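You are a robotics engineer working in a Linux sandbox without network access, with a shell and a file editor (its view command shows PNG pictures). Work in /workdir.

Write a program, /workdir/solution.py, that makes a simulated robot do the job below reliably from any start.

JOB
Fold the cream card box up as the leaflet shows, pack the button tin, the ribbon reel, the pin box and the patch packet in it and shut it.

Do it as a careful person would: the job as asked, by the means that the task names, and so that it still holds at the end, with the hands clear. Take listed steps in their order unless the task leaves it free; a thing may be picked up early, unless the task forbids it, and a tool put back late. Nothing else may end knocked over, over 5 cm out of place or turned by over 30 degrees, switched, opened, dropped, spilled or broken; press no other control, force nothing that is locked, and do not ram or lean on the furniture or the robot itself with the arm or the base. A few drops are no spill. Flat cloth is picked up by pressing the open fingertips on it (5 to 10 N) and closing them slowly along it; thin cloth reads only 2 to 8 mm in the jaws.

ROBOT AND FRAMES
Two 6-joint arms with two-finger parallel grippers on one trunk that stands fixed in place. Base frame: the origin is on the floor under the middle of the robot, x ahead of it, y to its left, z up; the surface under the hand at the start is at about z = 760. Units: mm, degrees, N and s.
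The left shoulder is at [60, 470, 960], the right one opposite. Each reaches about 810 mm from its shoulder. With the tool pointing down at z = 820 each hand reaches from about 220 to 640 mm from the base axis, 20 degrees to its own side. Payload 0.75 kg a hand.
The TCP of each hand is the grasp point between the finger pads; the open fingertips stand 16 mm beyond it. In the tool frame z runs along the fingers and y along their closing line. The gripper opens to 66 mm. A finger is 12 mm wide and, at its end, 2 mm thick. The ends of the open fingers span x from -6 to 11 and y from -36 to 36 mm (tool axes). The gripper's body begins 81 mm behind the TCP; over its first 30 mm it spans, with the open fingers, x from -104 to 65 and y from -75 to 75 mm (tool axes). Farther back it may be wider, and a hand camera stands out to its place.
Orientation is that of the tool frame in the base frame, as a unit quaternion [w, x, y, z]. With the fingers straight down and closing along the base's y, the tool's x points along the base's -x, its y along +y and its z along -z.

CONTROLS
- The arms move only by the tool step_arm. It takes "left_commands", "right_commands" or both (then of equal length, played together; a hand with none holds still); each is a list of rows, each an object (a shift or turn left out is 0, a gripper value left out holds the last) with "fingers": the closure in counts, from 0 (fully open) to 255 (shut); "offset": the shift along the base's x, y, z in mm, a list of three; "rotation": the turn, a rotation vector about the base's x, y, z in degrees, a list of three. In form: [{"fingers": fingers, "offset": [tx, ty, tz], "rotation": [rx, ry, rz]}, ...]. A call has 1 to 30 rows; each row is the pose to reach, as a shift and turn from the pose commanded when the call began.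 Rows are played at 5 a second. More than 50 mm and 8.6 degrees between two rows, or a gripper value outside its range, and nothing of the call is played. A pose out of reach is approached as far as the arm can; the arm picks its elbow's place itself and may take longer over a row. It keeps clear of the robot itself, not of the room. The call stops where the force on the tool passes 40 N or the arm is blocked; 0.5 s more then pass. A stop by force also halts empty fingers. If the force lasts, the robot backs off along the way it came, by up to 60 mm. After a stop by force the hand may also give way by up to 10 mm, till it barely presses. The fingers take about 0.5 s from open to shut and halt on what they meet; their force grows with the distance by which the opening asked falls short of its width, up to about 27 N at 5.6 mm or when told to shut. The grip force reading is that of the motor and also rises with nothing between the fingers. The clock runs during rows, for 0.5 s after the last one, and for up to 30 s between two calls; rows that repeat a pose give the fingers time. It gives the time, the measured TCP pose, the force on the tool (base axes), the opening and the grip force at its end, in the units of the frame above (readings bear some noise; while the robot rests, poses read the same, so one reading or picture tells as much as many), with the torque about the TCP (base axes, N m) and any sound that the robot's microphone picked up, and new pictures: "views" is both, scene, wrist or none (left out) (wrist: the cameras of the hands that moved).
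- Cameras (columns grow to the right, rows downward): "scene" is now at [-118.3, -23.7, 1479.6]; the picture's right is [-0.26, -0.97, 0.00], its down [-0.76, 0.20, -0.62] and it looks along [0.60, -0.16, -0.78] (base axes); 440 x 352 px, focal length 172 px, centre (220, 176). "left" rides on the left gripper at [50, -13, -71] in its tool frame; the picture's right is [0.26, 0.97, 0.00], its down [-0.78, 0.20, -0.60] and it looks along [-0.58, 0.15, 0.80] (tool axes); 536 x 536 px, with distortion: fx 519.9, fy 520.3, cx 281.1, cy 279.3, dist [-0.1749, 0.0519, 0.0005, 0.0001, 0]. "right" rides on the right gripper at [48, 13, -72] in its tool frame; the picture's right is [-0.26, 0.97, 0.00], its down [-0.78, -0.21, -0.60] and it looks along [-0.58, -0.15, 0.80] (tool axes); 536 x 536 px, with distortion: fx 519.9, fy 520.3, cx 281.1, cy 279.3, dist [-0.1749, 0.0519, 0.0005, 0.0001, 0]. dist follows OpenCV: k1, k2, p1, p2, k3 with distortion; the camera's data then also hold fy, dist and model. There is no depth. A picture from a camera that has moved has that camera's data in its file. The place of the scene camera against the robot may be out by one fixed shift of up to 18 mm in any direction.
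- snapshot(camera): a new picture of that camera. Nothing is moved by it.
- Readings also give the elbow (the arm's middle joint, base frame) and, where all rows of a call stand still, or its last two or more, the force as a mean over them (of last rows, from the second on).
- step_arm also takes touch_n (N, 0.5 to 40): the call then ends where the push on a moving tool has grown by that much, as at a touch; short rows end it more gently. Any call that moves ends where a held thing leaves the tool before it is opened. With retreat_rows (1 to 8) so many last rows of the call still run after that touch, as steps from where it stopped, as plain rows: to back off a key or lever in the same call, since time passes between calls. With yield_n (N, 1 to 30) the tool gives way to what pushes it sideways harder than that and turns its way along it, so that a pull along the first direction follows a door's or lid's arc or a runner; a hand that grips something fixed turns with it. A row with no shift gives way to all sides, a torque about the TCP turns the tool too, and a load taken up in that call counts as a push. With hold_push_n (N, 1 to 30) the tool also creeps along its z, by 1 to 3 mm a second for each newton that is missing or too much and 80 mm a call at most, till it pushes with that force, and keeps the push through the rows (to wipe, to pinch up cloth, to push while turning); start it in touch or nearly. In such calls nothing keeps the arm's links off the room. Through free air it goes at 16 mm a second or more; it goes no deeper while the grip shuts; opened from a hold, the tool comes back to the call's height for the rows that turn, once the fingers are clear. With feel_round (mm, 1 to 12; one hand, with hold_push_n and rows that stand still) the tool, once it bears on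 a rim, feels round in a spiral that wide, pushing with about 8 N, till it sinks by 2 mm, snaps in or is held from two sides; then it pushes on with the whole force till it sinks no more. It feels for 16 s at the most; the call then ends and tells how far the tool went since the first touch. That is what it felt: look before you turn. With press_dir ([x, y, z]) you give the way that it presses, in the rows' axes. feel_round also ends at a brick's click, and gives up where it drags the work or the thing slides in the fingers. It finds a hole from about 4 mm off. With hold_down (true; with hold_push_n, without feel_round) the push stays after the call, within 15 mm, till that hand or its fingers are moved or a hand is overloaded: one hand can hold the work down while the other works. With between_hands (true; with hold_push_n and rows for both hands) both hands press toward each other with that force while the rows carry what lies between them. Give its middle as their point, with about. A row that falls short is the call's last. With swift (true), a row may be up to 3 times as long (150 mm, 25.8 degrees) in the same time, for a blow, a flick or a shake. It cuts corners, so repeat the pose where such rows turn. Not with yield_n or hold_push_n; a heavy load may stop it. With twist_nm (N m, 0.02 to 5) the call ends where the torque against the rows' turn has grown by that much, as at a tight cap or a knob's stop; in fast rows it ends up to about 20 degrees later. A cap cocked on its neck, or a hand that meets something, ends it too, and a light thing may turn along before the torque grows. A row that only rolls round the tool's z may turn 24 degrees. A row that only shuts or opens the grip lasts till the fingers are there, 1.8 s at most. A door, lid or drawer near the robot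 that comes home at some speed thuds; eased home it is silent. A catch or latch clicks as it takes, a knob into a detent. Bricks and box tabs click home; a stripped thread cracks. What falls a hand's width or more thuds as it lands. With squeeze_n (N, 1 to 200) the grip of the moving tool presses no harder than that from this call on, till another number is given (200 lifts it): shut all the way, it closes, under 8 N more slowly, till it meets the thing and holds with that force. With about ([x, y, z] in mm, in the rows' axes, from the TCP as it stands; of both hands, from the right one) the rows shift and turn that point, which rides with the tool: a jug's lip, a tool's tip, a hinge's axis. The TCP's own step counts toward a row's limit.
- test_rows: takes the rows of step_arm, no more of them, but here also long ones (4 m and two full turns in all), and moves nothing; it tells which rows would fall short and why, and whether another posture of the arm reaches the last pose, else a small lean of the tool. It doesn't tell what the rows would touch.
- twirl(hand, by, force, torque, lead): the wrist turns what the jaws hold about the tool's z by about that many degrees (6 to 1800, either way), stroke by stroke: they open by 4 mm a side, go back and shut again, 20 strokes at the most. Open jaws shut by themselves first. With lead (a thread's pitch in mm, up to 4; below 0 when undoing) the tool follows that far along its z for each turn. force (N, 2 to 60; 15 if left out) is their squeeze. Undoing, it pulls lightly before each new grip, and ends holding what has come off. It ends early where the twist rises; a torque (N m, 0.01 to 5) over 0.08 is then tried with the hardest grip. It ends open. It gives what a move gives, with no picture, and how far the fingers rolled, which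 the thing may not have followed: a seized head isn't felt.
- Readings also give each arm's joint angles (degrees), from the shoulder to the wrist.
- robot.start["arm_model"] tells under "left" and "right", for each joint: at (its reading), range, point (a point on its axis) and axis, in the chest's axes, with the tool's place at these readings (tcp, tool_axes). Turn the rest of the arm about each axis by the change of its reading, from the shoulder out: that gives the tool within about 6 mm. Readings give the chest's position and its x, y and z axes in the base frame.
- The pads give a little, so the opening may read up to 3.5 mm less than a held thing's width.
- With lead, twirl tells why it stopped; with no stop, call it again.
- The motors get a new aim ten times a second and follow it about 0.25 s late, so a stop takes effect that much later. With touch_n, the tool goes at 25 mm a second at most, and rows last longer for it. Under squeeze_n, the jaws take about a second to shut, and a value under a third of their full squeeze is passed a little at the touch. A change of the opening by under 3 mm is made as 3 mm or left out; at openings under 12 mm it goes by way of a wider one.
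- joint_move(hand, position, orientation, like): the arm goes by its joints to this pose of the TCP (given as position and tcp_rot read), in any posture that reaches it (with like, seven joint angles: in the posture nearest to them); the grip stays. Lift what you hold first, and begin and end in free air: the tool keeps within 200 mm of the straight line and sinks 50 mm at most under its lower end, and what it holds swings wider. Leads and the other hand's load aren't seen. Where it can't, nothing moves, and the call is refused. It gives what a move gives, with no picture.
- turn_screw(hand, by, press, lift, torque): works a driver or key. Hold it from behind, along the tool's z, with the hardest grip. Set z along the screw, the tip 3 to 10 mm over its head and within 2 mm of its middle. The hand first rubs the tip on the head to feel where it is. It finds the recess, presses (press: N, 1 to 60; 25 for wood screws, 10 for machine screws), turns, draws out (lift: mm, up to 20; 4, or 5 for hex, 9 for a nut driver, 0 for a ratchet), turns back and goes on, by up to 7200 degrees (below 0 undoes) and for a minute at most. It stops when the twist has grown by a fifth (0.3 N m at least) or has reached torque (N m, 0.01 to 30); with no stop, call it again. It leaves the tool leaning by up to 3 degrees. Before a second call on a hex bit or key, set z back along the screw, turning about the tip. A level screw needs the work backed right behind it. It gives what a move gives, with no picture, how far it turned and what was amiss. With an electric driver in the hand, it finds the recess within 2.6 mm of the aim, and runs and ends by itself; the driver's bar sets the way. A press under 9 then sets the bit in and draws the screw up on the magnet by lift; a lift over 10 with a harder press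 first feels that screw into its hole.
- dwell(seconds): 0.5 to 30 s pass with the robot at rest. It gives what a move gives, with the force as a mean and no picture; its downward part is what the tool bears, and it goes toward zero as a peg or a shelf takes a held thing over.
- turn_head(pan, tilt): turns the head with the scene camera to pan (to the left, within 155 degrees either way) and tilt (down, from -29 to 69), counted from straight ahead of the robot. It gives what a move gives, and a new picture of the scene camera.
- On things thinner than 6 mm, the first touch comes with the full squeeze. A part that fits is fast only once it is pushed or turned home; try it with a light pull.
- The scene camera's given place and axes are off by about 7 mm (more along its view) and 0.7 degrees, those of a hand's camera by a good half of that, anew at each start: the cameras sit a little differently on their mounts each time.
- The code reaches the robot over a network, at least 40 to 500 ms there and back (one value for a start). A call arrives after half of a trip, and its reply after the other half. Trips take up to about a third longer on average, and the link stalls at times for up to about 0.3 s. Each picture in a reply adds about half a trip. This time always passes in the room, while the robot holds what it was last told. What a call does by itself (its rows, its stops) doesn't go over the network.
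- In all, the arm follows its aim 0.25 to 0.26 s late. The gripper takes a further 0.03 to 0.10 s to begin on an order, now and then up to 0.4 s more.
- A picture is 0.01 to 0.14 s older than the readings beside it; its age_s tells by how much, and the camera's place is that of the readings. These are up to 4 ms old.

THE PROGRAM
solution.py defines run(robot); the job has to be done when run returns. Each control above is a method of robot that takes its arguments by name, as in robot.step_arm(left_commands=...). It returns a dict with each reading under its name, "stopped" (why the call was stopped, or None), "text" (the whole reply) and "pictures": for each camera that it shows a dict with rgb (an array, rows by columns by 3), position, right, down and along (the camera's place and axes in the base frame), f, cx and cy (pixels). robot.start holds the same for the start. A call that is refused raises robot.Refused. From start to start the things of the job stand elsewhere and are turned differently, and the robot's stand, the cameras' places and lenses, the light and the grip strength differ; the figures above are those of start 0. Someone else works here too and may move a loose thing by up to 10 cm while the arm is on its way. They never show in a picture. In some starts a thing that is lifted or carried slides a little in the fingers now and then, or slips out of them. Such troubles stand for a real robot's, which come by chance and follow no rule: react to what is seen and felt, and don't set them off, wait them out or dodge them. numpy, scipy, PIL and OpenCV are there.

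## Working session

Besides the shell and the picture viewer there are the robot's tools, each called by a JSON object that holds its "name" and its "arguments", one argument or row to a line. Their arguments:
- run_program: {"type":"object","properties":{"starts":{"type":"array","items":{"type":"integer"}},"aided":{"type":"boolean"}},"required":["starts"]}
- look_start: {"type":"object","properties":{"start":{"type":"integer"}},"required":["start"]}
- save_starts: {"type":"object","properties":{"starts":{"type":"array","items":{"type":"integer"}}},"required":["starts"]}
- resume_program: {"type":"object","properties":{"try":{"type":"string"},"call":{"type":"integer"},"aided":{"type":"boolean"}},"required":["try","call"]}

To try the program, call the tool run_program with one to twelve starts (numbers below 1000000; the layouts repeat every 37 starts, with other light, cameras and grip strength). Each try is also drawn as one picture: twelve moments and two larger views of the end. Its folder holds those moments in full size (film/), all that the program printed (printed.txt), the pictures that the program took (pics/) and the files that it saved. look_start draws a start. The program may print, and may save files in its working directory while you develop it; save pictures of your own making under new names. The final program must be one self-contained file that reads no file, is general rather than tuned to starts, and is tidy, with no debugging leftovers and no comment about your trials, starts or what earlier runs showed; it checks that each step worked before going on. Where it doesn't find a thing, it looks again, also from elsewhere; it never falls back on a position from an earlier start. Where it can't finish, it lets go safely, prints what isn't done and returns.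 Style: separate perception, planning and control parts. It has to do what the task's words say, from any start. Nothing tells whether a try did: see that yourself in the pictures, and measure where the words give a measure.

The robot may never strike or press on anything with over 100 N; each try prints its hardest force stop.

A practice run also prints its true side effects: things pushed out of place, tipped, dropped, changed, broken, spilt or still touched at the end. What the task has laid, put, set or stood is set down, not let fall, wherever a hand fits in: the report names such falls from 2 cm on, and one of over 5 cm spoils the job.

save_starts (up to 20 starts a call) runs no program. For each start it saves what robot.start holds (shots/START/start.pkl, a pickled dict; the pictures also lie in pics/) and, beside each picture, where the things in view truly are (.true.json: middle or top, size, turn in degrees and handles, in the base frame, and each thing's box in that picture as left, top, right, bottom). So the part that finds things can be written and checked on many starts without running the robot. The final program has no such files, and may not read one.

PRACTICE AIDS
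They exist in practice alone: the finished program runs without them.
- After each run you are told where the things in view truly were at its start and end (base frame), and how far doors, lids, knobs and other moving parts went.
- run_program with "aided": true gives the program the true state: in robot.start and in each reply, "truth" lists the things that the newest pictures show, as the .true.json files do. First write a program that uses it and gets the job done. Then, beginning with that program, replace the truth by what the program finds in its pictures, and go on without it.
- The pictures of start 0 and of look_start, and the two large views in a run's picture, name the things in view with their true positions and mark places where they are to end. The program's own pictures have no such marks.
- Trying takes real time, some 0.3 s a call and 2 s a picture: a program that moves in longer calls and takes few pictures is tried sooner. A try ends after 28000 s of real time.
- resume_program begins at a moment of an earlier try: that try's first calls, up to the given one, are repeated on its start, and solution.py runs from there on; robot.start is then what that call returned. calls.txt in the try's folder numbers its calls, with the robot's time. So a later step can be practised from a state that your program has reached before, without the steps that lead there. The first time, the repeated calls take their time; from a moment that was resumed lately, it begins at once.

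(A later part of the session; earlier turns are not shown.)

{"name": "run_program", "arguments": {
  "starts": [38,40,43,45,49,63,64,65,66,69,70,81]
}}

```text
start 38: the program ran to its end; ended at 2287 s after 1176 calls; force stops 2, the hardest at 40 N; side effects: none; picture: runs/114_start38/film.png
truly, at the start (base frame, mm): cream card box middle [403.0, -307.0, 761.0], turned -177.0 degrees; button tin middle [297.0, 69.0, 774.0], turned 67.0 degrees; cream card box inside top [403.0, -309.0, 763.0], turned -177.0 degrees; ribbon reel middle [409.0, 115.0, 774.0], turned 67.0 degrees; pin box middle [330.0, 149.0, 773.0], turned 67.0 degrees; patch packet middle [376.0, 36.0, 774.0], turned 67.0 degrees; wooden tray middle [353.0, 92.0, 766.0], turned 67.0 degrees; cream card box right side middle [281.0, -314.0, 761.0], turned to 0.0 degrees (shut 90.0, open 0.0); cream card box right front ear middle [275.0, -197.0, 761.0], turned to -0.0 degrees (shut 90.0, open 0.0); cream card box front wall middle [397.0, -190.0, 761.0], turned to -0.0 degrees (shut 90.0, open 0.0); cream card box wall top middle [395.0, -161.0, 761.0], turned to 0.0 degrees (shut 90.0, open 0.0); cream card box inner wall middle [394.0, -133.0, 761.0], turned to 0.0 degrees (shut 90.0, open 0.0); cream card box right back ear middle [288.0, -430.0, 761.0], turned to 0.0 degrees (shut 90.0, open 0.0); cream card box back wall middle [409.0, -424.0, 761.0], turned to -0.0 degrees (shut 90.0, open 0.0); cream card box left side middle [525.0, -301.0, 761.0], turned to -0.0 degrees (shut 90.0, open 0.0); cream card box left front ear middle [519.0, -183.0, 761.0], turned to -0.0 degrees (shut 90.0, open 0.0)
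truly, at the end (base frame, mm): cream card box middle [398.0, -211.0, 761.0], turned 177.0 degrees; button tin middle [677.0, 115.0, 784.0], turned 88.0 degrees; cream card box inside top [398.0, -213.0, 763.0], turned 177.0 degrees; ribbon reel middle [432.0, -185.0, 773.0], turned 123.0 degrees; pin box middle [366.0, -178.0, 772.0], turned -4.0 degrees; patch packet middle [432.0, -251.0, 773.0], turned 86.0 degrees; cream card box lid flap middle [381.0, -508.0, 882.0], turned to 49.7 degrees (shut 90.0, open 0.0); cream card box right lid wing middle [297.0, -415.0, 843.0], turned to 97.3 degrees (shut 90.0, open 0.0); cream card box lid middle [386.0, -426.0, 823.0], turned to -0.6 degrees (shut 90.0, open 0.0); cream card box left lid wing middle [475.0, -425.0, 842.0], turned to 99.5 degrees (shut 90.0, open 0.0); blue shorts middle [319.0, 391.0, 791.0], its own corners (two of the hem, then the upper outer ends) [[270.0, 407.0, 761.0], [312.0, 291.0, 761.0], [353.0, 340.0, 761.0], [350.0, 385.0, 761.0]], the middle of its top edge [412.0, 421.0, 765.0], 26% lying open; red t-shirt middle [536.0, 400.0, 792.0], its own corners (two of the hem, then the upper outer ends) [[457.0, 396.0, 761.0], [529.0, 404.0, 761.0], [585.0, 302.0, 761.0], [481.0, 477.0, 761.0]], the middle of its top edge [620.0, 378.0, 765.0], 20% lying open; cream card box back wall middle [392.0, -326.0, 773.0], turned to 27.0 degrees (shut 90.0, open 0.0); cream card box left back ear middle [461.0, -303.0, 787.0], turned to 91.4 degrees (shut 90.0, open 0.0); wooden tray middle [353.0, 92.0, 766.0], turned 67.0 degrees; cream card box right side middle [302.0, -206.0, 787.0], turned to 89.8 degrees (shut 90.0, open 0.0)
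truly, parts that move: cream card box right side turns from 90 (shut) to 0 (open) degrees: 0 at the start, 0 to 134.4 on the way, 89.8 at the end; cream card box right front ear turns from 90 (shut) to 0 (open) degrees: -0 at the start, -1.2 to 149.3 on the way, 89.6 at the end; cream card box front wall turns from 90 (shut) to 0 (open) degrees: -0 at the start, -0.5 to 92.5 on the way, 89.5 at the end; cream card box wall top turns from 90 (shut) to 0 (open) degrees: 0 at the start, 0 to 82.4 on the way, 80.8 at the end; cream card box inner wall turns from 90 (shut) to 0 (open) degrees: 0 at the start, 0 to 149 on the way, 98.3 at the end; cream card box right back ear turns from 90 (shut) to 0 (open) degrees: 0 at the start, -1.2 to 166.2 on the way, 90.4 at the end; cream card box back wall turns from 90 (shut) to 0 (open) degrees: -0 at the start, -1.8 to 27.2 on the way, 27 at the end; cream card box left side turns from 90 (shut) to 0 (open) degrees: -0 at the start, -0 to 141.4 on the way, 89.9 at the end
Starting a step again: the button tin is nowhere to be seen.
Not done: pack the things; shut the box (the button tin is nowhere to be seen).

start 40: the program ran to its end; ended at 2455 s after 1341 calls; force stops 2, the hardest at 40 N; side effects: none; picture: runs/114_start40/film.png
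truly, at the start (base frame, mm): cream card box middle [382.0, -309.0, 761.0], turned -178.0 degrees; button tin middle [350.0, 54.0, 774.0], turned 126.0 degrees; cream card box inside top [382.0, -310.0, 763.0], turned -178.0 degrees; ribbon reel middle [370.0, 174.0, 774.0], turned 126.0 degrees; pin box middle [300.0, 124.0, 773.0], turned 126.0 degrees; patch packet middle [420.0, 104.0, 774.0], turned 126.0 degrees; wooden tray middle [360.0, 114.0, 766.0], turned 126.0 degrees; cream card box left side middle [504.0, -303.0, 761.0], turned to -0.0 degrees (shut 90.0, open 0.0); cream card box front wall middle [377.0, -191.0, 761.0], turned to -0.0 degrees (shut 90.0, open 0.0); cream card box back wall middle [387.0, -426.0, 761.0], turned to -0.0 degrees (shut 90.0, open 0.0); cream card box left front ear middle [499.0, -186.0, 761.0], turned to -0.0 degrees (shut 90.0, open 0.0); cream card box left back ear middle [509.0, -420.0, 761.0], turned to 0.0 degrees (shut 90.0, open 0.0); cream card box wall top middle [375.0, -163.0, 761.0], turned to -0.0 degrees (shut 90.0, open 0.0); cream card box right side middle [260.0, -314.0, 761.0], turned to 0.0 degrees (shut 90.0, open 0.0); cream card box inner wall middle [374.0, -134.0, 761.0], turned to 0.0 degrees (shut 90.0, open 0.0); leaflet middle [705.0, -303.0, 893.0], turned -79.0 degrees
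truly, at the end (base frame, mm): cream card box middle [399.0, -211.0, 761.0], turned 175.0 degrees; blue shorts middle [319.0, 391.0, 791.0], its own corners (two of the hem, then the upper outer ends) [[270.0, 407.0, 761.0], [312.0, 291.0, 761.0], [353.0, 340.0, 761.0], [350.0, 385.0, 761.0]], the middle of its top edge [412.0, 421.0, 765.0], 26% lying open; red t-shirt middle [536.0, 400.0, 792.0], its own corners (two of the hem, then the upper outer ends) [[457.0, 396.0, 761.0], [529.0, 404.0, 761.0], [585.0, 302.0, 761.0], [481.0, 477.0, 761.0]], the middle of its top edge [620.0, 378.0, 765.0], 20% lying open; cream card box back wall middle [391.0, -303.0, 787.0], turned to 87.5 degrees (shut 90.0, open 0.0); cream card box right back ear middle [324.0, -292.0, 786.0], turned to 89.5 degrees (shut 90.0, open 0.0); wooden tray middle [360.0, 114.0, 766.0], turned 126.0 degrees; cream card box lid middle [399.0, -218.0, 813.0], turned to 92.2 degrees (shut 90.0, open 0.0); cream card box right lid wing middle [310.0, -206.0, 793.0], turned to 98.8 degrees (shut 90.0, open 0.0); cream card box right side middle [304.0, -202.0, 787.0], turned to 91.3 degrees (shut 90.0, open 0.0); cream card box left lid wing middle [487.0, -222.0, 793.0], turned to 100.0 degrees (shut 90.0, open 0.0); cream card box left side middle [495.0, -219.0, 787.0], turned to 90.0 degrees (shut 90.0, open 0.0)
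truly, parts that move: cream card box left side turns from 90 (shut) to 0 (open) degrees: -0 at the start, -0 to 154.7 on the way, 90 at the end; cream card box front wall turns from 90 (shut) to 0 (open) degrees: -0 at the start, -0.6 to 90.5 on the way, 89.5 at the end; cream card box back wall turns from 90 (shut) to 0 (open) degrees: -0 at the start, -2.6 to 90.5 on the way, 87.5 at the end; cream card box left front ear turns from 90 (shut) to 0 (open) degrees: -0 at the start, -58 to 146.2 on the way, 89.6 at the end; cream card box left back ear turns from 90 (shut) to 0 (open) degrees: 0 at the start, -57.9 to 167.9 on the way, 89.5 at the end; cream card box wall top turns from 90 (shut) to 0 (open) degrees: -0 at the start, -0.2 to 80.7 on the way, 80.2 at the end; cream card box right side turns from 90 (shut) to 0 (open) degrees: 0 at the start, 0 to 152.1 on the way, 91.3 at the end; cream card box inner wall turns from 90 (shut) to 0 (open) degrees: 0 at the start, 0 to 155 on the way, 98.9 at the end

start 43: the program ran to its end; ended at 2278 s after 1232 calls; force stops 1, the hardest at 42 N; side effects: none; picture: runs/114_start43/film.png
truly, at the start (base frame, mm): cream card box middle [479.0, -407.0, 761.0], turned 168.0 degrees; button tin middle [399.0, 30.0, 774.0], turned 48.0 degrees; cream card box inside top [479.0, -408.0, 763.0], turned 168.0 degrees; ribbon reel middle [521.0, 37.0, 774.0], turned 48.0 degrees; pin box middle [457.0, 94.0, 773.0], turned 48.0 degrees; patch packet middle [463.0, -27.0, 774.0], turned 48.0 degrees; cream card box right front ear middle [384.0, -266.0, 761.0], turned to -0.0 degrees (shut 90.0, open 0.0); wooden tray middle [460.0, 33.0, 766.0], turned 48.0 degrees; cream card box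 right side middle [359.0, -381.0, 761.0], turned to 0.0 degrees (shut 90.0, open 0.0); cream card box front wall middle [503.0, -292.0, 761.0], turned to -0.0 degrees (shut 90.0, open 0.0); cream card box wall top middle [509.0, -264.0, 761.0], turned to -0.0 degrees (shut 90.0, open 0.0); cream card box inner wall middle [515.0, -236.0, 761.0], turned to 0.0 degrees (shut 90.0, open 0.0); blue shorts middle [419.0, 291.0, 791.0], its own corners (two of the hem, then the upper outer ends) [[370.0, 307.0, 761.0], [412.0, 192.0, 761.0], [453.0, 240.0, 761.0], [450.0, 285.0, 761.0]], the middle of its top edge [512.0, 321.0, 765.0], 26% lying open; cream card box right back ear middle [335.0, -496.0, 761.0], turned to 0.0 degrees (shut 90.0, open 0.0); cream card box left front ear middle [623.0, -317.0, 761.0], turned to -0.0 degrees (shut 90.0, open 0.0); cream card box back wall middle [455.0, -521.0, 761.0], turned to -0.0 degrees (shut 90.0, open 0.0)
truly, at the end (base frame, mm): cream card box middle [410.0, -242.0, 762.0], turned 180.0 degrees; button tin middle [399.0, 30.0, 774.0], turned 48.0 degrees; cream card box inside top [410.0, -244.0, 763.0], turned 180.0 degrees; ribbon reel middle [521.0, 37.0, 774.0], turned 48.0 degrees; pin box middle [457.0, 94.0, 773.0], turned 48.0 degrees; patch packet middle [463.0, -27.0, 774.0], turned 48.0 degrees; blue shorts middle [419.0, 291.0, 791.0], its own corners (two of the hem, then the upper outer ends) [[370.0, 307.0, 761.0], [412.0, 192.0, 761.0], [453.0, 240.0, 761.0], [450.0, 285.0, 761.0]], the middle of its top edge [512.0, 321.0, 765.0], 26% lying open; cream card box right lid wing middle [298.0, -475.0, 762.0], turned to 0.2 degrees (shut 90.0, open 0.0); cream card box lid middle [410.0, -472.0,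 761.0], turned to 0.0 degrees (shut 90.0, open 0.0); cream card box lid flap middle [409.0, -579.0, 762.0], turned to 0.1 degrees (shut 90.0, open 0.0); cream card box right back ear middle [341.0, -336.0, 787.0], turned to 78.1 degrees (shut 90.0, open 0.0); cream card box back wall middle [410.0, -360.0, 762.0], turned to -0.0 degrees (shut 90.0, open 0.0); cream card box left lid wing middle [522.0, -475.0, 762.0], turned to 0.2 degrees (shut 90.0, open 0.0); cream card box left back ear middle [479.0, -336.0, 787.0], turned to 79.5 degrees (shut 90.0, open 0.0); cream card box right side middle [314.0, -242.0, 787.0], turned to 89.8 degrees (shut 90.0, open 0.0); red t-shirt middle [636.0, 301.0, 792.0], its own corners (two of the hem, then the upper outer ends) [[557.0, 296.0, 761.0], [629.0, 305.0, 761.0], [685.0, 202.0, 761.0], [581.0, 377.0, 761.0]], the middle of its top edge [720.0, 278.0, 765.0], 20% lying open
truly, parts that move: cream card box right front ear turns from 90 (shut) to 0 (open) degrees: -0 at the start, -21.8 to 150.5 on the way, 89.6 at the end; cream card box right side turns from 90 (shut) to 0 (open) degrees: 0 at the start, 0 to 145.9 on the way, 89.8 at the end; cream card box front wall turns from 90 (shut) to 0 (open) degrees: -0 at the start, -0.1 to 90.7 on the way, 89.5 at the end; cream card box wall top turns from 90 (shut) to 0 (open) degrees: -0 at the start, -0.4 to 95 on the way, 93.5 at the end; cream card box inner wall turns from 90 (shut) to 0 (open) degrees: 0 at the start, 0 to 155.1 on the way, 85.7 at the end; cream card box right back ear turns from 90 (shut) to 0 (open) degrees: 0 at the start, -22.1 to 143.8 on the way, 78.1 at the end; cream card box left front ear turns from 90 (shut) to 0 (open) degrees: -0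 at the start, -42.8 to 144.8 on the way, 89.6 at the end; cream card box back wall turns from 90 (shut) to 0 (open) degrees: -0 at the start, -1.3 to -0 on the way, -0 at the end
Starting a step again: its tabs do not stay in their slots.
Not done: tuck the front wall in; crease the flap and the wings; raise the back wall and the lid; pack the things; shut the box (its tabs do not stay in their slots).

start 45: the program ran to its end; ended at 2490 s after 1277 calls; force stops 0; side effects: none; picture: runs/114_start45/film.png
truly, at the start (base frame, mm): cream card box middle [501.0, -303.0, 761.0], turned -178.0 degrees; button tin middle [438.0, 31.0, 774.0], turned 116.0 degrees; cream card box inside top [501.0, -305.0, 763.0], turned -178.0 degrees; ribbon reel middle [478.0, 145.0, 774.0], turned 116.0 degrees; pin box middle [401.0, 108.0, 773.0], turned 116.0 degrees; patch packet middle [515.0, 68.0, 774.0], turned 116.0 degrees; cream card box right front ear middle [375.0, -190.0, 761.0], turned to -0.0 degrees (shut 90.0, open 0.0); cream card box right side middle [379.0, -308.0, 761.0], turned to 0.0 degrees (shut 90.0, open 0.0); cream card box front wall middle [497.0, -186.0, 761.0], turned to -0.0 degrees (shut 90.0, open 0.0); cream card box wall top middle [496.0, -157.0, 761.0], turned to 0.0 degrees (shut 90.0, open 0.0); cream card box inner wall middle [495.0, -129.0, 761.0], turned to 0.0 degrees (shut 90.0, open 0.0); wooden tray middle [458.0, 88.0, 766.0], turned 116.0 degrees; cream card box right back ear middle [384.0, -424.0, 761.0], turned to 0.0 degrees (shut 90.0, open 0.0); cream card box left front ear middle [619.0, -181.0, 761.0], turned to -0.0 degrees (shut 90.0, open 0.0); cream card box back wall middle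 [506.0, -420.0, 761.0], turned to -0.0 degrees (shut 90.0, open 0.0); cream card box left side middle [623.0, -299.0, 761.0], turned to -0.0 degrees (shut 90.0, open 0.0)
truly, at the end (base frame, mm): cream card box middle [404.0, -189.0, 761.0], turned 177.0 degrees; blue shorts middle [419.0, 391.0, 791.0], its own corners (two of the hem, then the upper outer ends) [[370.0, 407.0, 761.0], [412.0, 291.0, 761.0], [453.0, 340.0, 761.0], [450.0, 385.0, 761.0]], the middle of its top edge [512.0, 421.0, 765.0], 26% lying open; cream card box back wall middle [399.0, -282.0, 787.0], turned to 87.5 degrees (shut 90.0, open 0.0); cream card box right back ear middle [332.0, -273.0, 787.0], turned to 89.5 degrees (shut 90.0, open 0.0); cream card box lid middle [404.0, -196.0, 813.0], turned to 92.3 degrees (shut 90.0, open 0.0); wooden tray middle [459.0, 87.0, 766.0], turned 116.0 degrees; red t-shirt middle [636.0, 400.0, 792.0], its own corners (two of the hem, then the upper outer ends) [[557.0, 396.0, 761.0], [629.0, 404.0, 761.0], [685.0, 302.0, 761.0], [581.0, 477.0, 761.0]], the middle of its top edge [720.0, 378.0, 765.0], 20% lying open; cream card box right lid wing middle [316.0, -188.0, 793.0], turned to 99.3 degrees (shut 90.0, open 0.0); cream card box right side middle [308.0, -183.0, 787.0], turned to 91.0 degrees (shut 90.0, open 0.0); cream card box left lid wing middle [493.0, -198.0, 793.0], turned to 99.3 degrees (shut 90.0, open 0.0); cream card box left side middle [501.0, -195.0, 787.0], turned to 89.3 degrees (shut 90.0, open 0.0)
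truly, parts that move: cream card box right front ear turns from 90 (shut) to 0 (open) degrees: -0 at the start, -32.9 to 149.8 on the way, 89.6 at the end; cream card box right side turns from 90 (shut) to 0 (open) degrees: 0 at the start, 0 to 149.8 on the way, 91 at the end; cream card box front wall turns from 90 (shut) to 0 (open) degrees: -0 at the start, -0 to 93.1 on the way, 89.5 at the end; cream card box wall top turns from 90 (shut) to 0 (open) degrees: 0 at the start, -0.1 to 85 on the way, 83.5 at the end; cream card box inner wall turns from 90 (shut) to 0 (open) degrees: 0 at the start, 0 to 154.9 on the way, 95.7 at the end; cream card box right back ear turns from 90 (shut) to 0 (open) degrees: 0 at the start, -33.3 to 167.4 on the way, 89.5 at the end; cream card box left front ear turns from 90 (shut) to 0 (open) degrees: -0 at the start, -8.8 to 140.8 on the way, 89.6 at the end; cream card box back wall turns from 90 (shut) to 0 (open) degrees: -0 at the start, -2.6 to 90.5 on the way, 87.5 at the end

start 49: the program ran to its end; ended at 3228 s after 1525 calls; force stops 3, the hardest at 40 N; side effects: none; picture: runs/114_start49/film.png
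truly, at the start (base frame, mm): cream card box middle [510.0, -402.0, 761.0], turned -179.0 degrees; button tin middle [482.0, -32.0, 774.0], turned 145.0 degrees; cream card box inside top [510.0, -404.0, 763.0], turned -179.0 degrees; ribbon reel middle [461.0, 88.0, 774.0], turned 145.0 degrees; pin box middle [412.0, 17.0, 773.0], turned 145.0 degrees; patch packet middle [531.0, 39.0, 774.0], turned 145.0 degrees; wooden tray middle [472.0, 28.0, 766.0], turned 145.0 degrees; cream card box front wall middle [509.0, -285.0, 761.0], turned to -0.0 degrees (shut 90.0, open 0.0); cream card box wall top middle [508.0, -256.0, 761.0], turned to 0.0 degrees (shut 90.0, open 0.0); cream card box right front ear middle [387.0, -286.0, 761.0], turned to -0.0 degrees (shut 90.0, open 0.0); cream card box right side middle [388.0, -404.0, 761.0], turned to 0.0 degrees (shut 90.0, open 0.0); cream card box inner wall middle [508.0, -228.0, 761.0], turned to 0.0 degrees (shut 90.0, open 0.0); cream card box left front ear middle [631.0, -284.0, 761.0], turned to -0.0 degrees (shut 90.0, open 0.0); cream card box left side middle [632.0, -401.0, 761.0], turned to -0.0 degrees (shut 90.0, open 0.0); cream card box back wall middle [511.0, -520.0, 761.0], turned to -0.0 degrees (shut 90.0, open 0.0); cream card box right back ear middle [389.0, -521.0, 761.0], turned to 0.0 degrees (shut 90.0, open 0.0)
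truly, at the end (base frame, mm): blue shorts middle [419.0, 291.0, 791.0], its own corners (two of the hem, then the upper outer ends) [[370.0, 307.0, 761.0], [412.0, 192.0, 761.0], [453.0, 240.0, 761.0], [450.0, 285.0, 761.0]], the middle of its top edge [512.0, 321.0, 765.0], 26% lying open; cream card box back wall middle [401.0, -295.0, 787.0], turned to 87.6 degrees (shut 90.0, open 0.0); cream card box lid middle [407.0, -210.0, 812.0], turned to 92.8 degrees (shut 90.0, open 0.0); red t-shirt middle [636.0, 301.0, 792.0], its own corners (two of the hem, then the upper outer ends) [[557.0, 296.0, 761.0], [629.0, 305.0, 761.0], [685.0, 202.0, 761.0], [581.0, 377.0, 761.0]], the middle of its top edge [720.0, 278.0, 765.0], 20% lying open; cream card box right lid wing middle [318.0, -201.0, 792.0], turned to 97.0 degrees (shut 90.0, open 0.0); cream card box right side middle [312.0, -196.0, 787.0], turned to 89.7 degrees (shut 90.0, open 0.0); cream card box left lid wing middle [496.0, -213.0, 792.0], turned to 98.8 degrees (shut 90.0, open 0.0); cream card box left side middle [504.0, -210.0, 787.0], turned to 90.1 degrees (shut 90.0, open 0.0); wooden tray middle [472.0, 28.0, 766.0], turned 145.0 degrees
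truly, parts that move: cream card box front wall turns from 90 (shut) to 0 (open) degrees: -0 at the start, -0.1 to 92.4 on the way, 89.4 at the end; cream card box wall top turns from 90 (shut) to 0 (open) degrees: 0 at the start, -0.4 to 89 on the way, 87.5 at the end; cream card box right front ear turns from 90 (shut) to 0 (open) degrees: -0 at the start, -5.7 to 147.9 on the way, 89.6 at the end; cream card box right side turns from 90 (shut) to 0 (open) degrees: 0 at the start, 0 to 137.4 on the way, 89.7 at the end; cream card box inner wall turns from 90 (shut) to 0 (open) degrees: 0 at the start, 0 to 154.9 on the way, 91.7 at the end; cream card box left front ear turns from 90 (shut) to 0 (open) degrees: -0 at the start, -13 to 143.1 on the way, 89.6 at the end; cream card box left side turns from 90 (shut) to 0 (open) degrees: -0 at the start, -0 to 140.9 on the way, 90.1 at the end; cream card box back wall turns from 90 (shut) to 0 (open) degrees: -0 at the start, -1.3 to 90.5 on the way, 87.6 at the end
Starting a step again: they do not all stay in the box.

start 63: the program ran to its end; ended at 2284 s after 1225 calls; force stops 2, the hardest at 41 N; side effects: none; picture: runs/114_start63/film.png
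truly, at the start (base frame, mm): cream card box middle [434.0, -354.0, 761.0], turned -173.0 degrees; button tin middle [349.0, 14.0, 774.0], turned 27.0 degrees; cream card box inside top [435.0, -356.0, 763.0], turned -173.0 degrees; ribbon reel middle [465.0, -23.0, 774.0], turned 27.0 degrees; pin box middle [426.0, 54.0, 773.0], turned 27.0 degrees; patch packet middle [389.0, -62.0, 774.0], turned 27.0 degrees; wooden tray middle [407.0, -4.0, 766.0], turned 27.0 degrees; cream card box right side middle [313.0, -370.0, 761.0], turned to 0.0 degrees (shut 90.0, open 0.0); cream card box right front ear middle [299.0, -253.0, 761.0], turned to -0.0 degrees (shut 90.0, open 0.0); cream card box front wall middle [420.0, -238.0, 761.0], turned to -0.0 degrees (shut 90.0, open 0.0); cream card box wall top middle [416.0, -209.0, 761.0], turned to -0.0 degrees (shut 90.0, open 0.0); cream card box right back ear middle [328.0, -486.0, 761.0], turned to 0.0 degrees (shut 90.0, open 0.0); cream card box inner wall middle [412.0, -181.0, 761.0], turned to 0.0 degrees (shut 90.0, open 0.0); cream card box back wall middle [449.0, -471.0, 761.0], turned to -0.0 degrees (shut 90.0, open 0.0); cream card box left side middle [556.0, -339.0, 761.0], turned to -0.0 degrees (shut 90.0, open 0.0); cream card box left front ear middle [541.0, -222.0, 761.0], turned to -0.0 degrees (shut 90.0, open 0.0)
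truly, at the end (base frame, mm): cream card box middle [393.0, -235.0, 761.0], turned 175.0 degrees; blue shorts middle [369.0, 341.0, 791.0], its own corners (two of the hem, then the upper outer ends) [[320.0, 357.0, 761.0], [362.0, 242.0, 761.0], [403.0, 290.0, 761.0], [400.0, 335.0, 761.0]], the middle of its top edge [462.0, 371.0, 765.0], 26% lying open; cream card box back wall middle [385.0, -327.0, 787.0], turned to 87.5 degrees (shut 90.0, open 0.0); red t-shirt middle [586.0, 351.0, 792.0], its own corners (two of the hem, then the upper outer ends) [[507.0, 346.0, 761.0], [579.0, 355.0, 761.0], [635.0, 252.0, 761.0], [531.0, 427.0, 761.0]], the middle of its top edge [670.0, 328.0, 765.0], 20% lying open; cream card box lid middle [392.0, -242.0, 813.0], turned to 92.4 degrees (shut 90.0, open 0.0); cream card box right lid wing middle [303.0, -231.0, 793.0], turned to 96.8 degrees (shut 90.0, open 0.0); cream card box right side middle [296.0, -227.0, 787.0], turned to 89.9 degrees (shut 90.0, open 0.0); cream card box left lid wing middle [481.0, -246.0, 793.0], turned to 97.7 degrees (shut 90.0, open 0.0); cream card box left side middle [489.0, -243.0, 787.0], turned to 90.2 degrees (shut 90.0, open 0.0); cream card box wall top middle [400.0, -147.0, 813.0], turned to 80.4 degrees (shut 90.0, open 0.0); wooden tray middle [408.0, -1.0, 766.0], turned 27.0 degrees; cream card box lid flap middle [399.0, -155.0, 791.0], turned to 87.3 degrees (shut 90.0, open 0.0); cream card box inner wall middle [400.0, -150.0, 789.0], turned to 98.7 degrees (shut 90.0, open 0.0)
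truly, parts that move: cream card box right side turns from 90 (shut) to 0 (open) degrees: 0 at the start, 0 to 147.7 on the way, 89.9 at the end; cream card box right front ear turns from 90 (shut) to 0 (open) degrees: -0 at the start, -28.8 to 150.1 on the way, 89.6 at the end; cream card box front wall turns from 90 (shut) to 0 (open) degrees: -0 at the start, -0.1 to 95 on the way, 89.5 at the end; cream card box wall top turns from 90 (shut) to 0 (open) degrees: -0 at the start, -0.7 to 82 on the way, 80.4 at the end; cream card box right back ear turns from 90 (shut) to 0 (open) degrees: 0 at the start, -29.1 to 166 on the way, 89.5 at the end; cream card box inner wall turns from 90 (shut) to 0 (open) degrees: 0 at the start, 0 to 151.5 on the way, 98.7 at the end; cream card box back wall turns from 90 (shut) to 0 (open) degrees: -0 at the start, -2 to 90.5 on the way, 87.5 at the end; cream card box left side turns from 90 (shut) to 0 (open) degrees: -0 at the start, -0 to 139.7 on the way, 90.2 at the end

start 64: the program ran to its end; ended at 3097 s after 1505 calls; force stops 3, the hardest at 44 N; side effects: none; picture: runs/114_start64/film.png
truly, at the start (base frame, mm): cream card box middle [405.0, -202.0, 761.0], turned 178.0 degrees; button tin middle [392.0, 184.0, 774.0], turned -83.0 degrees; cream card box inside top [405.0, -204.0, 763.0], turned 178.0 degrees; ribbon reel middle [317.0, 88.0, 774.0], turned -83.0 degrees; pin box middle [402.0, 98.0, 773.0], turned -83.0 degrees; patch packet middle [306.0, 173.0, 774.0], turned -83.0 degrees; wooden tray middle [354.0, 136.0, 766.0], turned -83.0 degrees; cream card box right front ear middle [288.0, -80.0, 761.0], turned to -0.0 degrees (shut 90.0, open 0.0); cream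 card box right side middle [283.0, -197.0, 761.0], turned to 0.0 degrees (shut 90.0, open 0.0); cream card box front wall middle [410.0, -85.0, 761.0], turned to -0.0 degrees (shut 90.0, open 0.0); cream card box wall top middle [411.0, -56.0, 761.0], turned to 0.0 degrees (shut 90.0, open 0.0); cream card box inner wall middle [412.0, -27.0, 761.0], turned to 0.0 degrees (shut 90.0, open 0.0); blue shorts middle [319.0, 491.0, 791.0], its own corners (two of the hem, then the upper outer ends) [[270.0, 507.0, 761.0], [312.0, 391.0, 761.0], [353.0, 440.0, 761.0], [350.0, 485.0, 761.0]], the middle of its top edge [412.0, 521.0, 765.0], 26% lying open; handwritten list middle [644.0, 227.0, 760.0], its own corners [[517.0, 241.0, 760.0], [588.0, 112.0, 760.0], [772.0, 212.0, 760.0], [701.0, 342.0, 760.0]], 100% lying open; cream card box right back ear middle [279.0, -314.0, 761.0], turned to 0.0 degrees (shut 90.0, open 0.0); red t-shirt middle [536.0, 500.0, 792.0], its own corners (two of the hem, then the upper outer ends) [[457.0, 496.0, 761.0], [529.0, 504.0, 761.0], [585.0, 402.0, 761.0], [481.0, 577.0, 761.0]], the middle of its top edge [620.0, 478.0, 765.0], 20% lying open
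truly, at the end (base frame, mm): cream card box middle [381.0, -210.0, 761.0], turned 174.0 degrees; blue shorts middle [319.0, 491.0, 791.0], its own corners (two of the hem, then the upper outer ends) [[270.0, 507.0, 761.0], [312.0, 391.0, 761.0], [353.0, 440.0, 761.0], [350.0, 485.0, 761.0]], the middle of its top edge [412.0, 521.0, 765.0], 26% lying open; wooden tray middle [354.0, 136.0, 766.0], turned -83.0 degrees; cream card box back wall middle [371.0, -302.0, 787.0], turned to 87.5 degrees (shut 90.0, open 0.0); red t-shirt middle [536.0, 500.0, 792.0], its own corners (two of the hem, then the upper outer ends) [[457.0, 496.0, 761.0], [529.0, 504.0, 761.0], [585.0, 402.0, 761.0], [481.0, 577.0, 761.0]], the middle of its top edge [620.0, 478.0, 765.0], 20% lying open; wrist strap middle [526.0, -680.0, 762.0]; cream card box lid middle [380.0, -217.0, 813.0], turned to 92.3 degrees (shut 90.0, open 0.0); charging cable plug middle [575.0, -698.0, 763.0], turned -54.0 degrees; cream card box left lid wing middle [468.0, -223.0, 793.0], turned to 100.6 degrees (shut 90.0, open 0.0); cream card box right side middle [285.0, -199.0, 787.0], turned to 90.4 degrees (shut 90.0, open 0.0); handwritten list middle [644.0, 227.0, 760.0], its own corners [[517.0, 241.0, 760.0], [588.0, 112.0, 760.0], [772.0, 212.0, 760.0], [701.0, 342.0, 760.0]], 100% lying open; cream card box left side middle [477.0, -220.0, 787.0], turned to 90.1 degrees (shut 90.0, open 0.0)
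truly, parts that move: cream card box right front ear turns from 90 (shut) to 0 (open) degrees: -0 at the start, -14.8 to 149.7 on the way, 89.6 at the end; cream card box right side turns from 90 (shut) to 0 (open) degrees: 0 at the start, 0 to 141.4 on the way, 90.4 at the end; cream card box front wall turns from 90 (shut) to 0 (open) degrees: -0 at the start, -0.2 to 91.7 on the way, 89.5 at the end; cream card box wall top turns from 90 (shut) to 0 (open) degrees: 0 at the start, -0.1 to 84.6 on the way, 82.7 at the end; cream card box inner wall turns from 90 (shut) to 0 (open) degrees: 0 at the start, 0 to 154.9 on the way, 96.4 at the end; cream card box right back ear turns from 90 (shut) to 0 (open) degrees: 0 at the start, -15.1 to 168.4 on the way, 89.5 at the end; cream card box left front ear turns from 90 (shut) to 0 (open) degrees: -0 at the start, -13.9 to 144 on the way, 89.6 at the end; cream card box back wall turns from 90 (shut) to 0 (open) degrees: -0 at the start, -1.8 to 90.6 on the way, 87.5 at the end

start 65: the program ran to its end; ended at 2962 s after 1337 calls; force stops 1, the hardest at 40 N; side effects: none; picture: runs/114_start65/film.png
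truly, at the start (base frame, mm): cream card box middle [445.0, -250.0, 761.0], turned 180.0 degrees; button tin middle [422.0, 187.0, 774.0], turned -65.0 degrees; cream card box inside top [445.0, -252.0, 763.0], turned 180.0 degrees; ribbon reel middle [381.0, 73.0, 774.0], turned -65.0 degrees; pin box middle [459.0, 109.0, 773.0], turned -65.0 degrees; patch packet middle [344.0, 151.0, 774.0], turned -65.0 degrees; wooden tray middle [401.0, 130.0, 766.0], turned -65.0 degrees; cream card box right front ear middle [323.0, -133.0, 761.0], turned to -0.0 degrees (shut 90.0, open 0.0); cream card box right side middle [323.0, -250.0, 761.0], turned to 0.0 degrees (shut 90.0, open 0.0); cream card box front wall middle [445.0, -133.0, 761.0], turned to -0.0 degrees (shut 90.0, open 0.0); cream card box wall top middle [445.0, -104.0, 761.0], turned to 0.0 degrees (shut 90.0, open 0.0); cream card box inner wall middle [445.0, -76.0, 761.0], turned to 0.0 degrees (shut 90.0, open 0.0); blue shorts middle [369.0, 441.0, 791.0], its own corners (two of the hem, then the upper outer ends) [[320.0, 457.0, 761.0], [362.0, 341.0, 761.0], [403.0, 390.0, 761.0], [400.0, 435.0, 761.0]], the middle of its top edge [462.0, 471.0, 765.0], 26% lying open; cream card box right back ear middle [323.0, -367.0, 761.0], turned to 0.0 degrees (shut 90.0, open 0.0); cream card box back wall middle [445.0, -368.0, 761.0], turned to -0.0 degrees (shut 90.0, open 0.0); cream card box left front ear middle [567.0, -133.0, 761.0], turned to -0.0 degrees (shut 90.0, open 0.0)
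truly, at the end (base frame, mm): cream card box middle [390.0, -208.0, 761.0], turned 174.0 degrees; blue shorts middle [369.0, 441.0, 791.0], its own corners (two of the hem, then the upper outer ends) [[320.0, 457.0, 761.0], [362.0, 341.0, 761.0], [403.0, 390.0, 761.0], [400.0, 435.0, 761.0]], the middle of its top edge [462.0, 471.0, 765.0], 26% lying open; cream card box back wall middle [380.0, -300.0, 787.0], turned to 87.6 degrees (shut 90.0, open 0.0); wooden tray middle [401.0, 130.0, 766.0], turned -65.0 degrees; red t-shirt middle [586.0, 450.0, 792.0], its own corners (two of the hem, then the upper outer ends) [[507.0, 446.0, 761.0], [579.0, 454.0, 761.0], [635.0, 352.0, 761.0], [531.0, 527.0, 761.0]], the middle of its top edge [670.0, 428.0, 765.0], 20% lying open; cream card box lid middle [389.0, -215.0, 812.0], turned to 92.4 degrees (shut 90.0, open 0.0); cream card box right lid wing middle [301.0, -202.0, 793.0], turned to 98.8 degrees (shut 90.0, open 0.0); cream card box right side middle [294.0, -198.0, 787.0], turned to 89.6 degrees (shut 90.0, open 0.0); cream card box left lid wing middle [477.0, -220.0, 793.0], turned to 100.9 degrees (shut 90.0, open 0.0); wrist strap middle [576.0, -730.0, 762.0]; cream card box left side middle [485.0, -217.0, 787.0], turned to 90.8 degrees (shut 90.0, open 0.0)
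truly, parts that move: cream card box right front ear turns from 90 (shut) to 0 (open) degrees: -0 at the start, -1.8 to 134.6 on the way, 89.6 at the end; cream card box right side turns from 90 (shut) to 0 (open) degrees: 0 at the start, 0 to 135.2 on the way, 89.6 at the end; cream card box front wall turns from 90 (shut) to 0 (open) degrees: -0 at the start, -0.2 to 90.5 on the way, 89.5 at the end; cream card box wall top turns from 90 (shut) to 0 (open) degrees: 0 at the start, -0.3 to 82.6 on the way, 81 at the end; cream card box inner wall turns from 90 (shut) to 0 (open) degrees: 0 at the start, 0 to 153.4 on the way, 98.1 at the end; cream card box right back ear turns from 90 (shut) to 0 (open) degrees: 0 at the start, -1.8 to 168.7 on the way, 89.4 at the end; cream card box back wall turns from 90 (shut) to 0 (open) degrees: -0 at the start, -2.8 to 90.6 on the way, 87.6 at the end; cream card box left front ear turns from 90 (shut) to 0 (open) degrees: -0 at the start, -70.5 to 144.3 on the way, 89.6 at the end

start 66: the program ran to its end; ended at 2536 s after 1250 calls; force stops 2, the hardest at 42 N; side effects: none; picture: runs/114_start66/film.png
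truly, at the start (base frame, mm): cream card box middle [426.0, -354.0, 761.0], turned -179.0 degrees; button tin middle [366.0, 113.0, 774.0], turned -9.0 degrees; cream card box inside top [426.0, -356.0, 763.0], turned -179.0 degrees; ribbon reel middle [437.0, 14.0, 774.0], turned -9.0 degrees; pin box middle [451.0, 99.0, 773.0], turned -9.0 degrees; patch packet middle [352.0, 28.0, 774.0], turned -9.0 degrees; wooden tray middle [402.0, 64.0, 766.0], turned -9.0 degrees; cream card box right side middle [304.0, -356.0, 761.0], turned to 0.0 degrees (shut 90.0, open 0.0); blue shorts middle [369.0, 341.0, 791.0], its own corners (two of the hem, then the upper outer ends) [[320.0, 357.0, 761.0], [362.0, 241.0, 761.0], [403.0, 290.0, 761.0], [400.0, 335.0, 761.0]], the middle of its top edge [462.0, 371.0, 765.0], 26% lying open; cream card box back wall middle [428.0, -471.0, 761.0], turned to -0.0 degrees (shut 90.0, open 0.0); cream card box inner wall middle [423.0, -179.0, 761.0], turned to 0.0 degrees (shut 90.0, open 0.0); cream card box front wall middle [424.0, -237.0, 761.0], turned to -0.0 degrees (shut 90.0, open 0.0); cream card box right back ear middle [306.0, -472.0, 761.0], turned to 0.0 degrees (shut 90.0, open 0.0); cream card box right front ear middle [302.0, -238.0, 761.0], turned to 0.0 degrees (shut 90.0, open 0.0); cream card box wall top middle [424.0, -208.0, 761.0], turned to -0.0 degrees (shut 90.0, open 0.0); cream card box left side middle [548.0, -352.0, 761.0], turned to -0.0 degrees (shut 90.0, open 0.0)
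truly, at the end (base frame, mm): cream card box middle [389.0, -213.0, 761.0], turned 172.0 degrees; blue shorts middle [369.0, 341.0, 791.0], its own corners (two of the hem, then the upper outer ends) [[320.0, 357.0, 761.0], [362.0, 241.0, 761.0], [403.0, 290.0, 761.0], [400.0, 335.0, 761.0]], the middle of its top edge [462.0, 371.0, 765.0], 26% lying open; cream card box back wall middle [376.0, -305.0, 787.0], turned to 87.6 degrees (shut 90.0, open 0.0); red t-shirt middle [586.0, 350.0, 792.0], its own corners (two of the hem, then the upper outer ends) [[507.0, 346.0, 761.0], [579.0, 354.0, 761.0], [635.0, 252.0, 761.0], [531.0, 427.0, 761.0]], the middle of its top edge [670.0, 328.0, 765.0], 20% lying open; cream card box lid middle [388.0, -220.0, 813.0], turned to 92.3 degrees (shut 90.0, open 0.0); wooden tray middle [402.0, 64.0, 766.0], turned -9.0 degrees; cream card box left lid wing middle [476.0, -230.0, 793.0], turned to 100.0 degrees (shut 90.0, open 0.0); cream card box right side middle [293.0, -200.0, 787.0], turned to 89.2 degrees (shut 90.0, open 0.0); cream card box left side middle [485.0, -227.0, 787.0], turned to 89.6 degrees (shut 90.0, open 0.0); leaflet middle [728.0, -387.0, 893.0], turned -98.0 degrees
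truly, parts that move: cream card box right side turns from 90 (shut) to 0 (open) degrees: 0 at the start, 0 to 150.6 on the way, 89.2 at the end; cream card box back wall turns from 90 (shut) to 0 (open) degrees: -0 at the start, -2.9 to 90.6 on the way, 87.6 at the end; cream card box inner wall turns from 90 (shut) to 0 (open) degrees: 0 at the start, 0 to 154.9 on the way, 97.4 at the end; cream card box front wall turns from 90 (shut) to 0 (open) degrees: -0 at the start, -0.1 to 96.4 on the way, 89.5 at the end; cream card box right back ear turns from 90 (shut) to 0 (open) degrees: 0 at the start, -36.7 to 166.4 on the way, 89.6 at the end; cream card box right front ear turns from 90 (shut) to 0 (open) degrees: 0 at the start, -36.3 to 149.4 on the way, 89.6 at the end; cream card box wall top turns from 90 (shut) to 0 (open) degrees: -0 at the start, -0.7 to 83.1 on the way, 81.7 at the end; cream card box left side turns from 90 (shut) to 0 (open) degrees: -0 at the start, -0 to 137.1 on the way, 89.6 at the end

start 69: the program ran to its end; ended at 2379 s after 1334 calls; force stops 3, the hardest at 46 N; side effects: none; picture: runs/114_start69/film.png
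truly, at the start (base frame, mm): cream card box middle [423.0, -250.0, 761.0], turned 174.0 degrees; button tin middle [355.0, 80.0, 774.0], turned 86.0 degrees; cream card box inside top [422.0, -251.0, 763.0], turned 174.0 degrees; ribbon reel middle [447.0, 160.0, 774.0], turned 86.0 degrees; pin box middle [361.0, 166.0, 773.0], turned 86.0 degrees; patch packet middle [441.0, 74.0, 774.0], turned 86.0 degrees; wooden tray middle [401.0, 120.0, 766.0], turned 86.0 degrees; cream card box right front ear middle [314.0, -119.0, 761.0], turned to -0.0 degrees (shut 90.0, open 0.0); cream card box front wall middle [436.0, -133.0, 761.0], turned to -0.0 degrees (shut 90.0, open 0.0); cream card box wall top middle [439.0, -104.0, 761.0], turned to -0.0 degrees (shut 90.0, open 0.0); cream card box right side middle [301.0, -236.0, 761.0], turned to 0.0 degrees (shut 90.0, open 0.0); cream card box inner wall middle [442.0, -76.0, 761.0], turned to -0.0 degrees (shut 90.0, open 0.0); cream card box left front ear middle [557.0, -146.0, 761.0], turned to -0.0 degrees (shut 90.0, open 0.0); cream card box right back ear middle [288.0, -352.0, 761.0], turned to 0.0 degrees (shut 90.0, open 0.0); cream card box back wall middle [410.0, -366.0, 761.0], turned to -0.0 degrees (shut 90.0, open 0.0); cream card box left side middle [544.0, -263.0, 761.0], turned to -0.0 degrees (shut 90.0, open 0.0)
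truly, at the end (base frame, mm): cream card box middle [385.0, -212.0, 761.0], turned 174.0 degrees; blue shorts middle [369.0, 441.0, 791.0], its own corners (two of the hem, then the upper outer ends) [[320.0, 457.0, 761.0], [362.0, 342.0, 761.0], [403.0, 390.0, 761.0], [400.0, 435.0, 761.0]], the middle of its top edge [462.0, 471.0, 765.0], 26% lying open; cream card box back wall middle [376.0, -304.0, 787.0], turned to 87.5 degrees (shut 90.0, open 0.0); wooden tray middle [401.0, 120.0, 766.0], turned 86.0 degrees; red t-shirt middle [586.0, 451.0, 792.0], its own corners (two of the hem, then the upper outer ends) [[507.0, 446.0, 761.0], [579.0, 455.0, 761.0], [635.0, 352.0, 761.0], [531.0, 527.0, 761.0]], the middle of its top edge [670.0, 428.0, 765.0], 20% lying open; cream card box lid middle [385.0, -219.0, 813.0], turned to 92.2 degrees (shut 90.0, open 0.0); cream card box right lid wing middle [296.0, -206.0, 793.0], turned to 96.5 degrees (shut 90.0, open 0.0); cream card box left lid wing middle [474.0, -225.0, 793.0], turned to 98.2 degrees (shut 90.0, open 0.0); cream card box right side middle [289.0, -201.0, 787.0], turned to 89.8 degrees (shut 90.0, open 0.0); cream card box left side middle [482.0, -222.0, 787.0], turned to 89.2 degrees (shut 90.0, open 0.0); wrist strap middle [576.0, -730.0, 762.0]
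truly, parts that move: cream card box right front ear turns from 90 (shut) to 0 (open) degrees: -0 at the start, -33 to 148.8 on the way, 89.6 at the end; cream card box front wall turns from 90 (shut) to 0 (open) degrees: -0 at the start, -0.1 to 92.1 on the way, 89.5 at the end; cream card box wall top turns from 90 (shut) to 0 (open) degrees: -0 at the start, -1.9 to 82.5 on the way, 80.9 at the end; cream card box right side turns from 90 (shut) to 0 (open) degrees: 0 at the start, 0 to 149.4 on the way, 89.8 at the end; cream card box inner wall turns from 90 (shut) to 0 (open) degrees: -0 at the start, -0 to 154.9 on the way, 98.2 at the end; cream card box left front ear turns from 90 (shut) to 0 (open) degrees: -0 at the start, -12.9 to 142.4 on the way, 89.6 at the end; cream card box right back ear turns from 90 (shut) to 0 (open) degrees: 0 at the start, -33.4 to 166.3 on the way, 89.5 at the end; cream card box back wall turns from 90 (shut) to 0 (open) degrees: -0 at the start, -1.4 to 90.5 on the way, 87.5 at the end

start 70: the program ran to its end; ended at 2211 s after 1186 calls; force stops 0; side effects: none; picture: runs/114_start70/film.png
truly, at the start (base frame, mm): cream card box middle [445.0, -350.0, 761.0], turned 180.0 degrees; button tin middle [471.0, 16.0, 774.0], turned -154.0 degrees; cream card box inside top [445.0, -352.0, 763.0], turned 180.0 degrees; ribbon reel middle [357.0, 57.0, 774.0], turned -154.0 degrees; pin box middle [394.0, -21.0, 773.0], turned -154.0 degrees; patch packet middle [434.0, 94.0, 774.0], turned -154.0 degrees; wooden tray middle [414.0, 36.0, 766.0], turned -154.0 degrees; cream card box right side middle [323.0, -350.0, 761.0], turned to 0.0 degrees (shut 90.0, open 0.0); cream card box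 right back ear middle [323.0, -467.0, 761.0], turned to 0.0 degrees (shut 90.0, open 0.0); cream card box back wall middle [445.0, -468.0, 761.0], turned to -0.0 degrees (shut 90.0, open 0.0); cream card box right front ear middle [323.0, -233.0, 761.0], turned to -0.0 degrees (shut 90.0, open 0.0); cream card box front wall middle [445.0, -233.0, 761.0], turned to -0.0 degrees (shut 90.0, open 0.0); cream card box wall top middle [445.0, -204.0, 761.0], turned to 0.0 degrees (shut 90.0, open 0.0); cream card box left side middle [567.0, -350.0, 761.0], turned to -0.0 degrees (shut 90.0, open 0.0); blue shorts middle [369.0, 341.0, 791.0], its own corners (two of the hem, then the upper outer ends) [[320.0, 357.0, 761.0], [362.0, 242.0, 761.0], [403.0, 290.0, 761.0], [400.0, 335.0, 761.0]], the middle of its top edge [462.0, 371.0, 765.0], 26% lying open; cream card box inner wall middle [445.0, -176.0, 761.0], turned to 0.0 degrees (shut 90.0, open 0.0)
truly, at the end (base frame, mm): cream card box middle [404.0, -206.0, 761.0], turned 172.0 degrees; blue shorts middle [369.0, 341.0, 791.0], its own corners (two of the hem, then the upper outer ends) [[320.0, 357.0, 761.0], [362.0, 242.0, 761.0], [403.0, 290.0, 761.0], [400.0, 335.0, 761.0]], the middle of its top edge [462.0, 371.0, 765.0], 26% lying open; cream card box back wall middle [391.0, -298.0, 787.0], turned to 87.6 degrees (shut 90.0, open 0.0); red t-shirt middle [586.0, 351.0, 792.0], its own corners (two of the hem, then the upper outer ends) [[507.0, 346.0, 761.0], [579.0, 355.0, 761.0], [635.0, 252.0, 761.0], [531.0, 427.0, 761.0]], the middle of its top edge [670.0, 328.0, 765.0], 20% lying open; cream card box lid middle [403.0, -214.0, 812.0], turned to 92.4 degrees (shut 90.0, open 0.0); cream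 card box right lid wing middle [315.0, -198.0, 793.0], turned to 97.8 degrees (shut 90.0, open 0.0); wooden tray middle [414.0, 36.0, 766.0], turned -154.0 degrees; cream card box right side middle [308.0, -193.0, 787.0], turned to 89.9 degrees (shut 90.0, open 0.0); cream card box left lid wing middle [491.0, -222.0, 793.0], turned to 99.4 degrees (shut 90.0, open 0.0); leaflet middle [717.0, -460.0, 893.0], turned -96.0 degrees; cream card box left side middle [500.0, -220.0, 787.0], turned to 89.5 degrees (shut 90.0, open 0.0)
truly, parts that move: cream card box right side turns from 90 (shut) to 0 (open) degrees: 0 at the start, 0 to 157.4 on the way, 89.9 at the end; cream card box right back ear turns from 90 (shut) to 0 (open) degrees: 0 at the start, -68 to 167.6 on the way, 89.5 at the end; cream card box back wall turns from 90 (shut) to 0 (open) degrees: -0 at the start, -0.4 to 90.5 on the way, 87.6 at the end; cream card box right front ear turns from 90 (shut) to 0 (open) degrees: -0 at the start, -68 to 147.8 on the way, 89.6 at the end; cream card box front wall turns from 90 (shut) to 0 (open) degrees: -0 at the start, -0.1 to 95.6 on the way, 89.4 at the end; cream card box wall top turns from 90 (shut) to 0 (open) degrees: 0 at the start, 0 to 90.7 on the way, 89.1 at the end; cream card box left side turns from 90 (shut) to 0 (open) degrees: -0 at the start, -0 to 138.9 on the way, 89.5 at the end; cream card box inner wall turns from 90 (shut) to 0 (open) degrees: 0 at the start, 0 to 155 on the way, 90.1 at the end

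start 81: the program ran to its end; ended at 2420 s after 1295 calls; force stops 3, the hardest at 45 N; side effects: none; picture: runs/114_start81/film.png
truly, at the start (base frame, mm): cream card box middle [445.0, -350.0, 762.0], turned 180.0 degrees; button tin middle [412.0, 126.0, 774.0], turned -17.0 degrees; cream card box inside top [445.0, -352.0, 763.0], turned 180.0 degrees; ribbon reel middle [470.0, 18.0, 774.0], turned -17.0 degrees; pin box middle [495.0, 101.0, 773.0], turned -17.0 degrees; patch packet middle [387.0, 43.0, 774.0], turned -17.0 degrees; wooden tray middle [441.0, 72.0, 766.0], turned -17.0 degrees; blue shorts middle [369.0, 341.0, 791.0], its own corners (two of the hem, then the upper outer ends) [[320.0, 357.0, 761.0], [362.0, 241.0, 761.0], [403.0, 290.0, 761.0], [400.0, 335.0, 761.0]], the middle of its top edge [462.0, 371.0, 765.0], 26% lying open; cream card box back wall middle [445.0, -468.0, 762.0], turned to -0.0 degrees (shut 90.0, open 0.0); cream card box inner wall middle [445.0, -176.0, 761.0], turned to -0.0 degrees (shut 90.0, open 0.0); cream card box right side middle [323.0, -350.0, 762.0], turned to 0.0 degrees (shut 90.0, open 0.0); cream card box right back ear middle [323.0, -467.0, 762.0], turned to -0.0 degrees (shut 90.0, open 0.0); cream card box left side middle [567.0, -350.0, 762.0], turned to 0.0 degrees (shut 90.0, open 0.0); cream card box wall top middle [445.0, -204.0, 761.0], turned to -0.0 degrees (shut 90.0, open 0.0); cream card box left back ear middle [567.0, -467.0, 762.0], turned to 1.6 degrees (shut 90.0, open 0.0); cream card box front wall middle [445.0, -233.0, 761.0], turned to 0.0 degrees (shut 90.0, open 0.0)
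truly, at the end (base frame, mm): cream card box middle [408.0, -206.0, 761.0], turned 175.0 degrees; blue shorts middle [369.0, 341.0, 791.0], its own corners (two of the hem, then the upper outer ends) [[320.0, 357.0, 761.0], [362.0, 241.0, 761.0], [403.0, 290.0, 761.0], [400.0, 335.0, 761.0]], the middle of its top edge [462.0, 371.0, 765.0], 26% lying open; cream card box back wall middle [399.0, -298.0, 787.0], turned to 87.5 degrees (shut 90.0, open 0.0); red t-shirt middle [586.0, 350.0, 792.0], its own corners (two of the hem, then the upper outer ends) [[507.0, 346.0, 761.0], [579.0, 354.0, 761.0], [635.0, 252.0, 761.0], [531.0, 427.0, 761.0]], the middle of its top edge [670.0, 328.0, 765.0], 20% lying open; threaded needle middle [572.0, -489.0, 760.0], turned 29.0 degrees; cream card box lid middle [407.0, -213.0, 813.0], turned to 92.1 degrees (shut 90.0, open 0.0); sewing thread middle [599.0, -635.0, 760.0]; wooden tray middle [441.0, 72.0, 766.0], turned -17.0 degrees; cream card box right lid wing middle [318.0, -201.0, 793.0], turned to 96.3 degrees (shut 90.0, open 0.0); cream card box right side middle [312.0, -197.0, 787.0], turned to 89.7 degrees (shut 90.0, open 0.0); cream card box left lid wing middle [496.0, -218.0, 793.0], turned to 99.1 degrees (shut 90.0, open 0.0); cream card box left side middle [504.0, -215.0, 787.0], turned to 89.5 degrees (shut 90.0, open 0.0)
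truly, parts that move: cream card box back wall turns from 90 (shut) to 0 (open) degrees: -0 at the start, -3 to 90.6 on the way, 87.5 at the end; cream card box inner wall turns from 90 (shut) to 0 (open) degrees: -0 at the start, -0 to 150.3 on the way, 98.9 at the end; cream card box right side turns from 90 (shut) to 0 (open) degrees: 0 at the start, 0 to 147.4 on the way, 89.7 at the end; cream card box right back ear turns from 90 (shut) to 0 (open) degrees: -0 at the start, -25.6 to 166.8 on the way, 89.4 at the end; cream card box left side turns from 90 (shut) to 0 (open) degrees: 0 at the start, 0 to 152.4 on the way, 89.5 at the end; cream card box wall top turns from 90 (shut) to 0 (open) degrees: -0 at the start, -0.8 to 81 on the way, 80.2 at the end; cream card box left back ear turns from 90 (shut) to 0 (open) degrees: 1.6 at the start, -49 to 169.2 on the way, 89.4 at the end; cream card box front wall turns from 90 (shut) to 0 (open) degrees: 0 at the start, -0.1 to 91.5 on the way, 89.5 at the end
```

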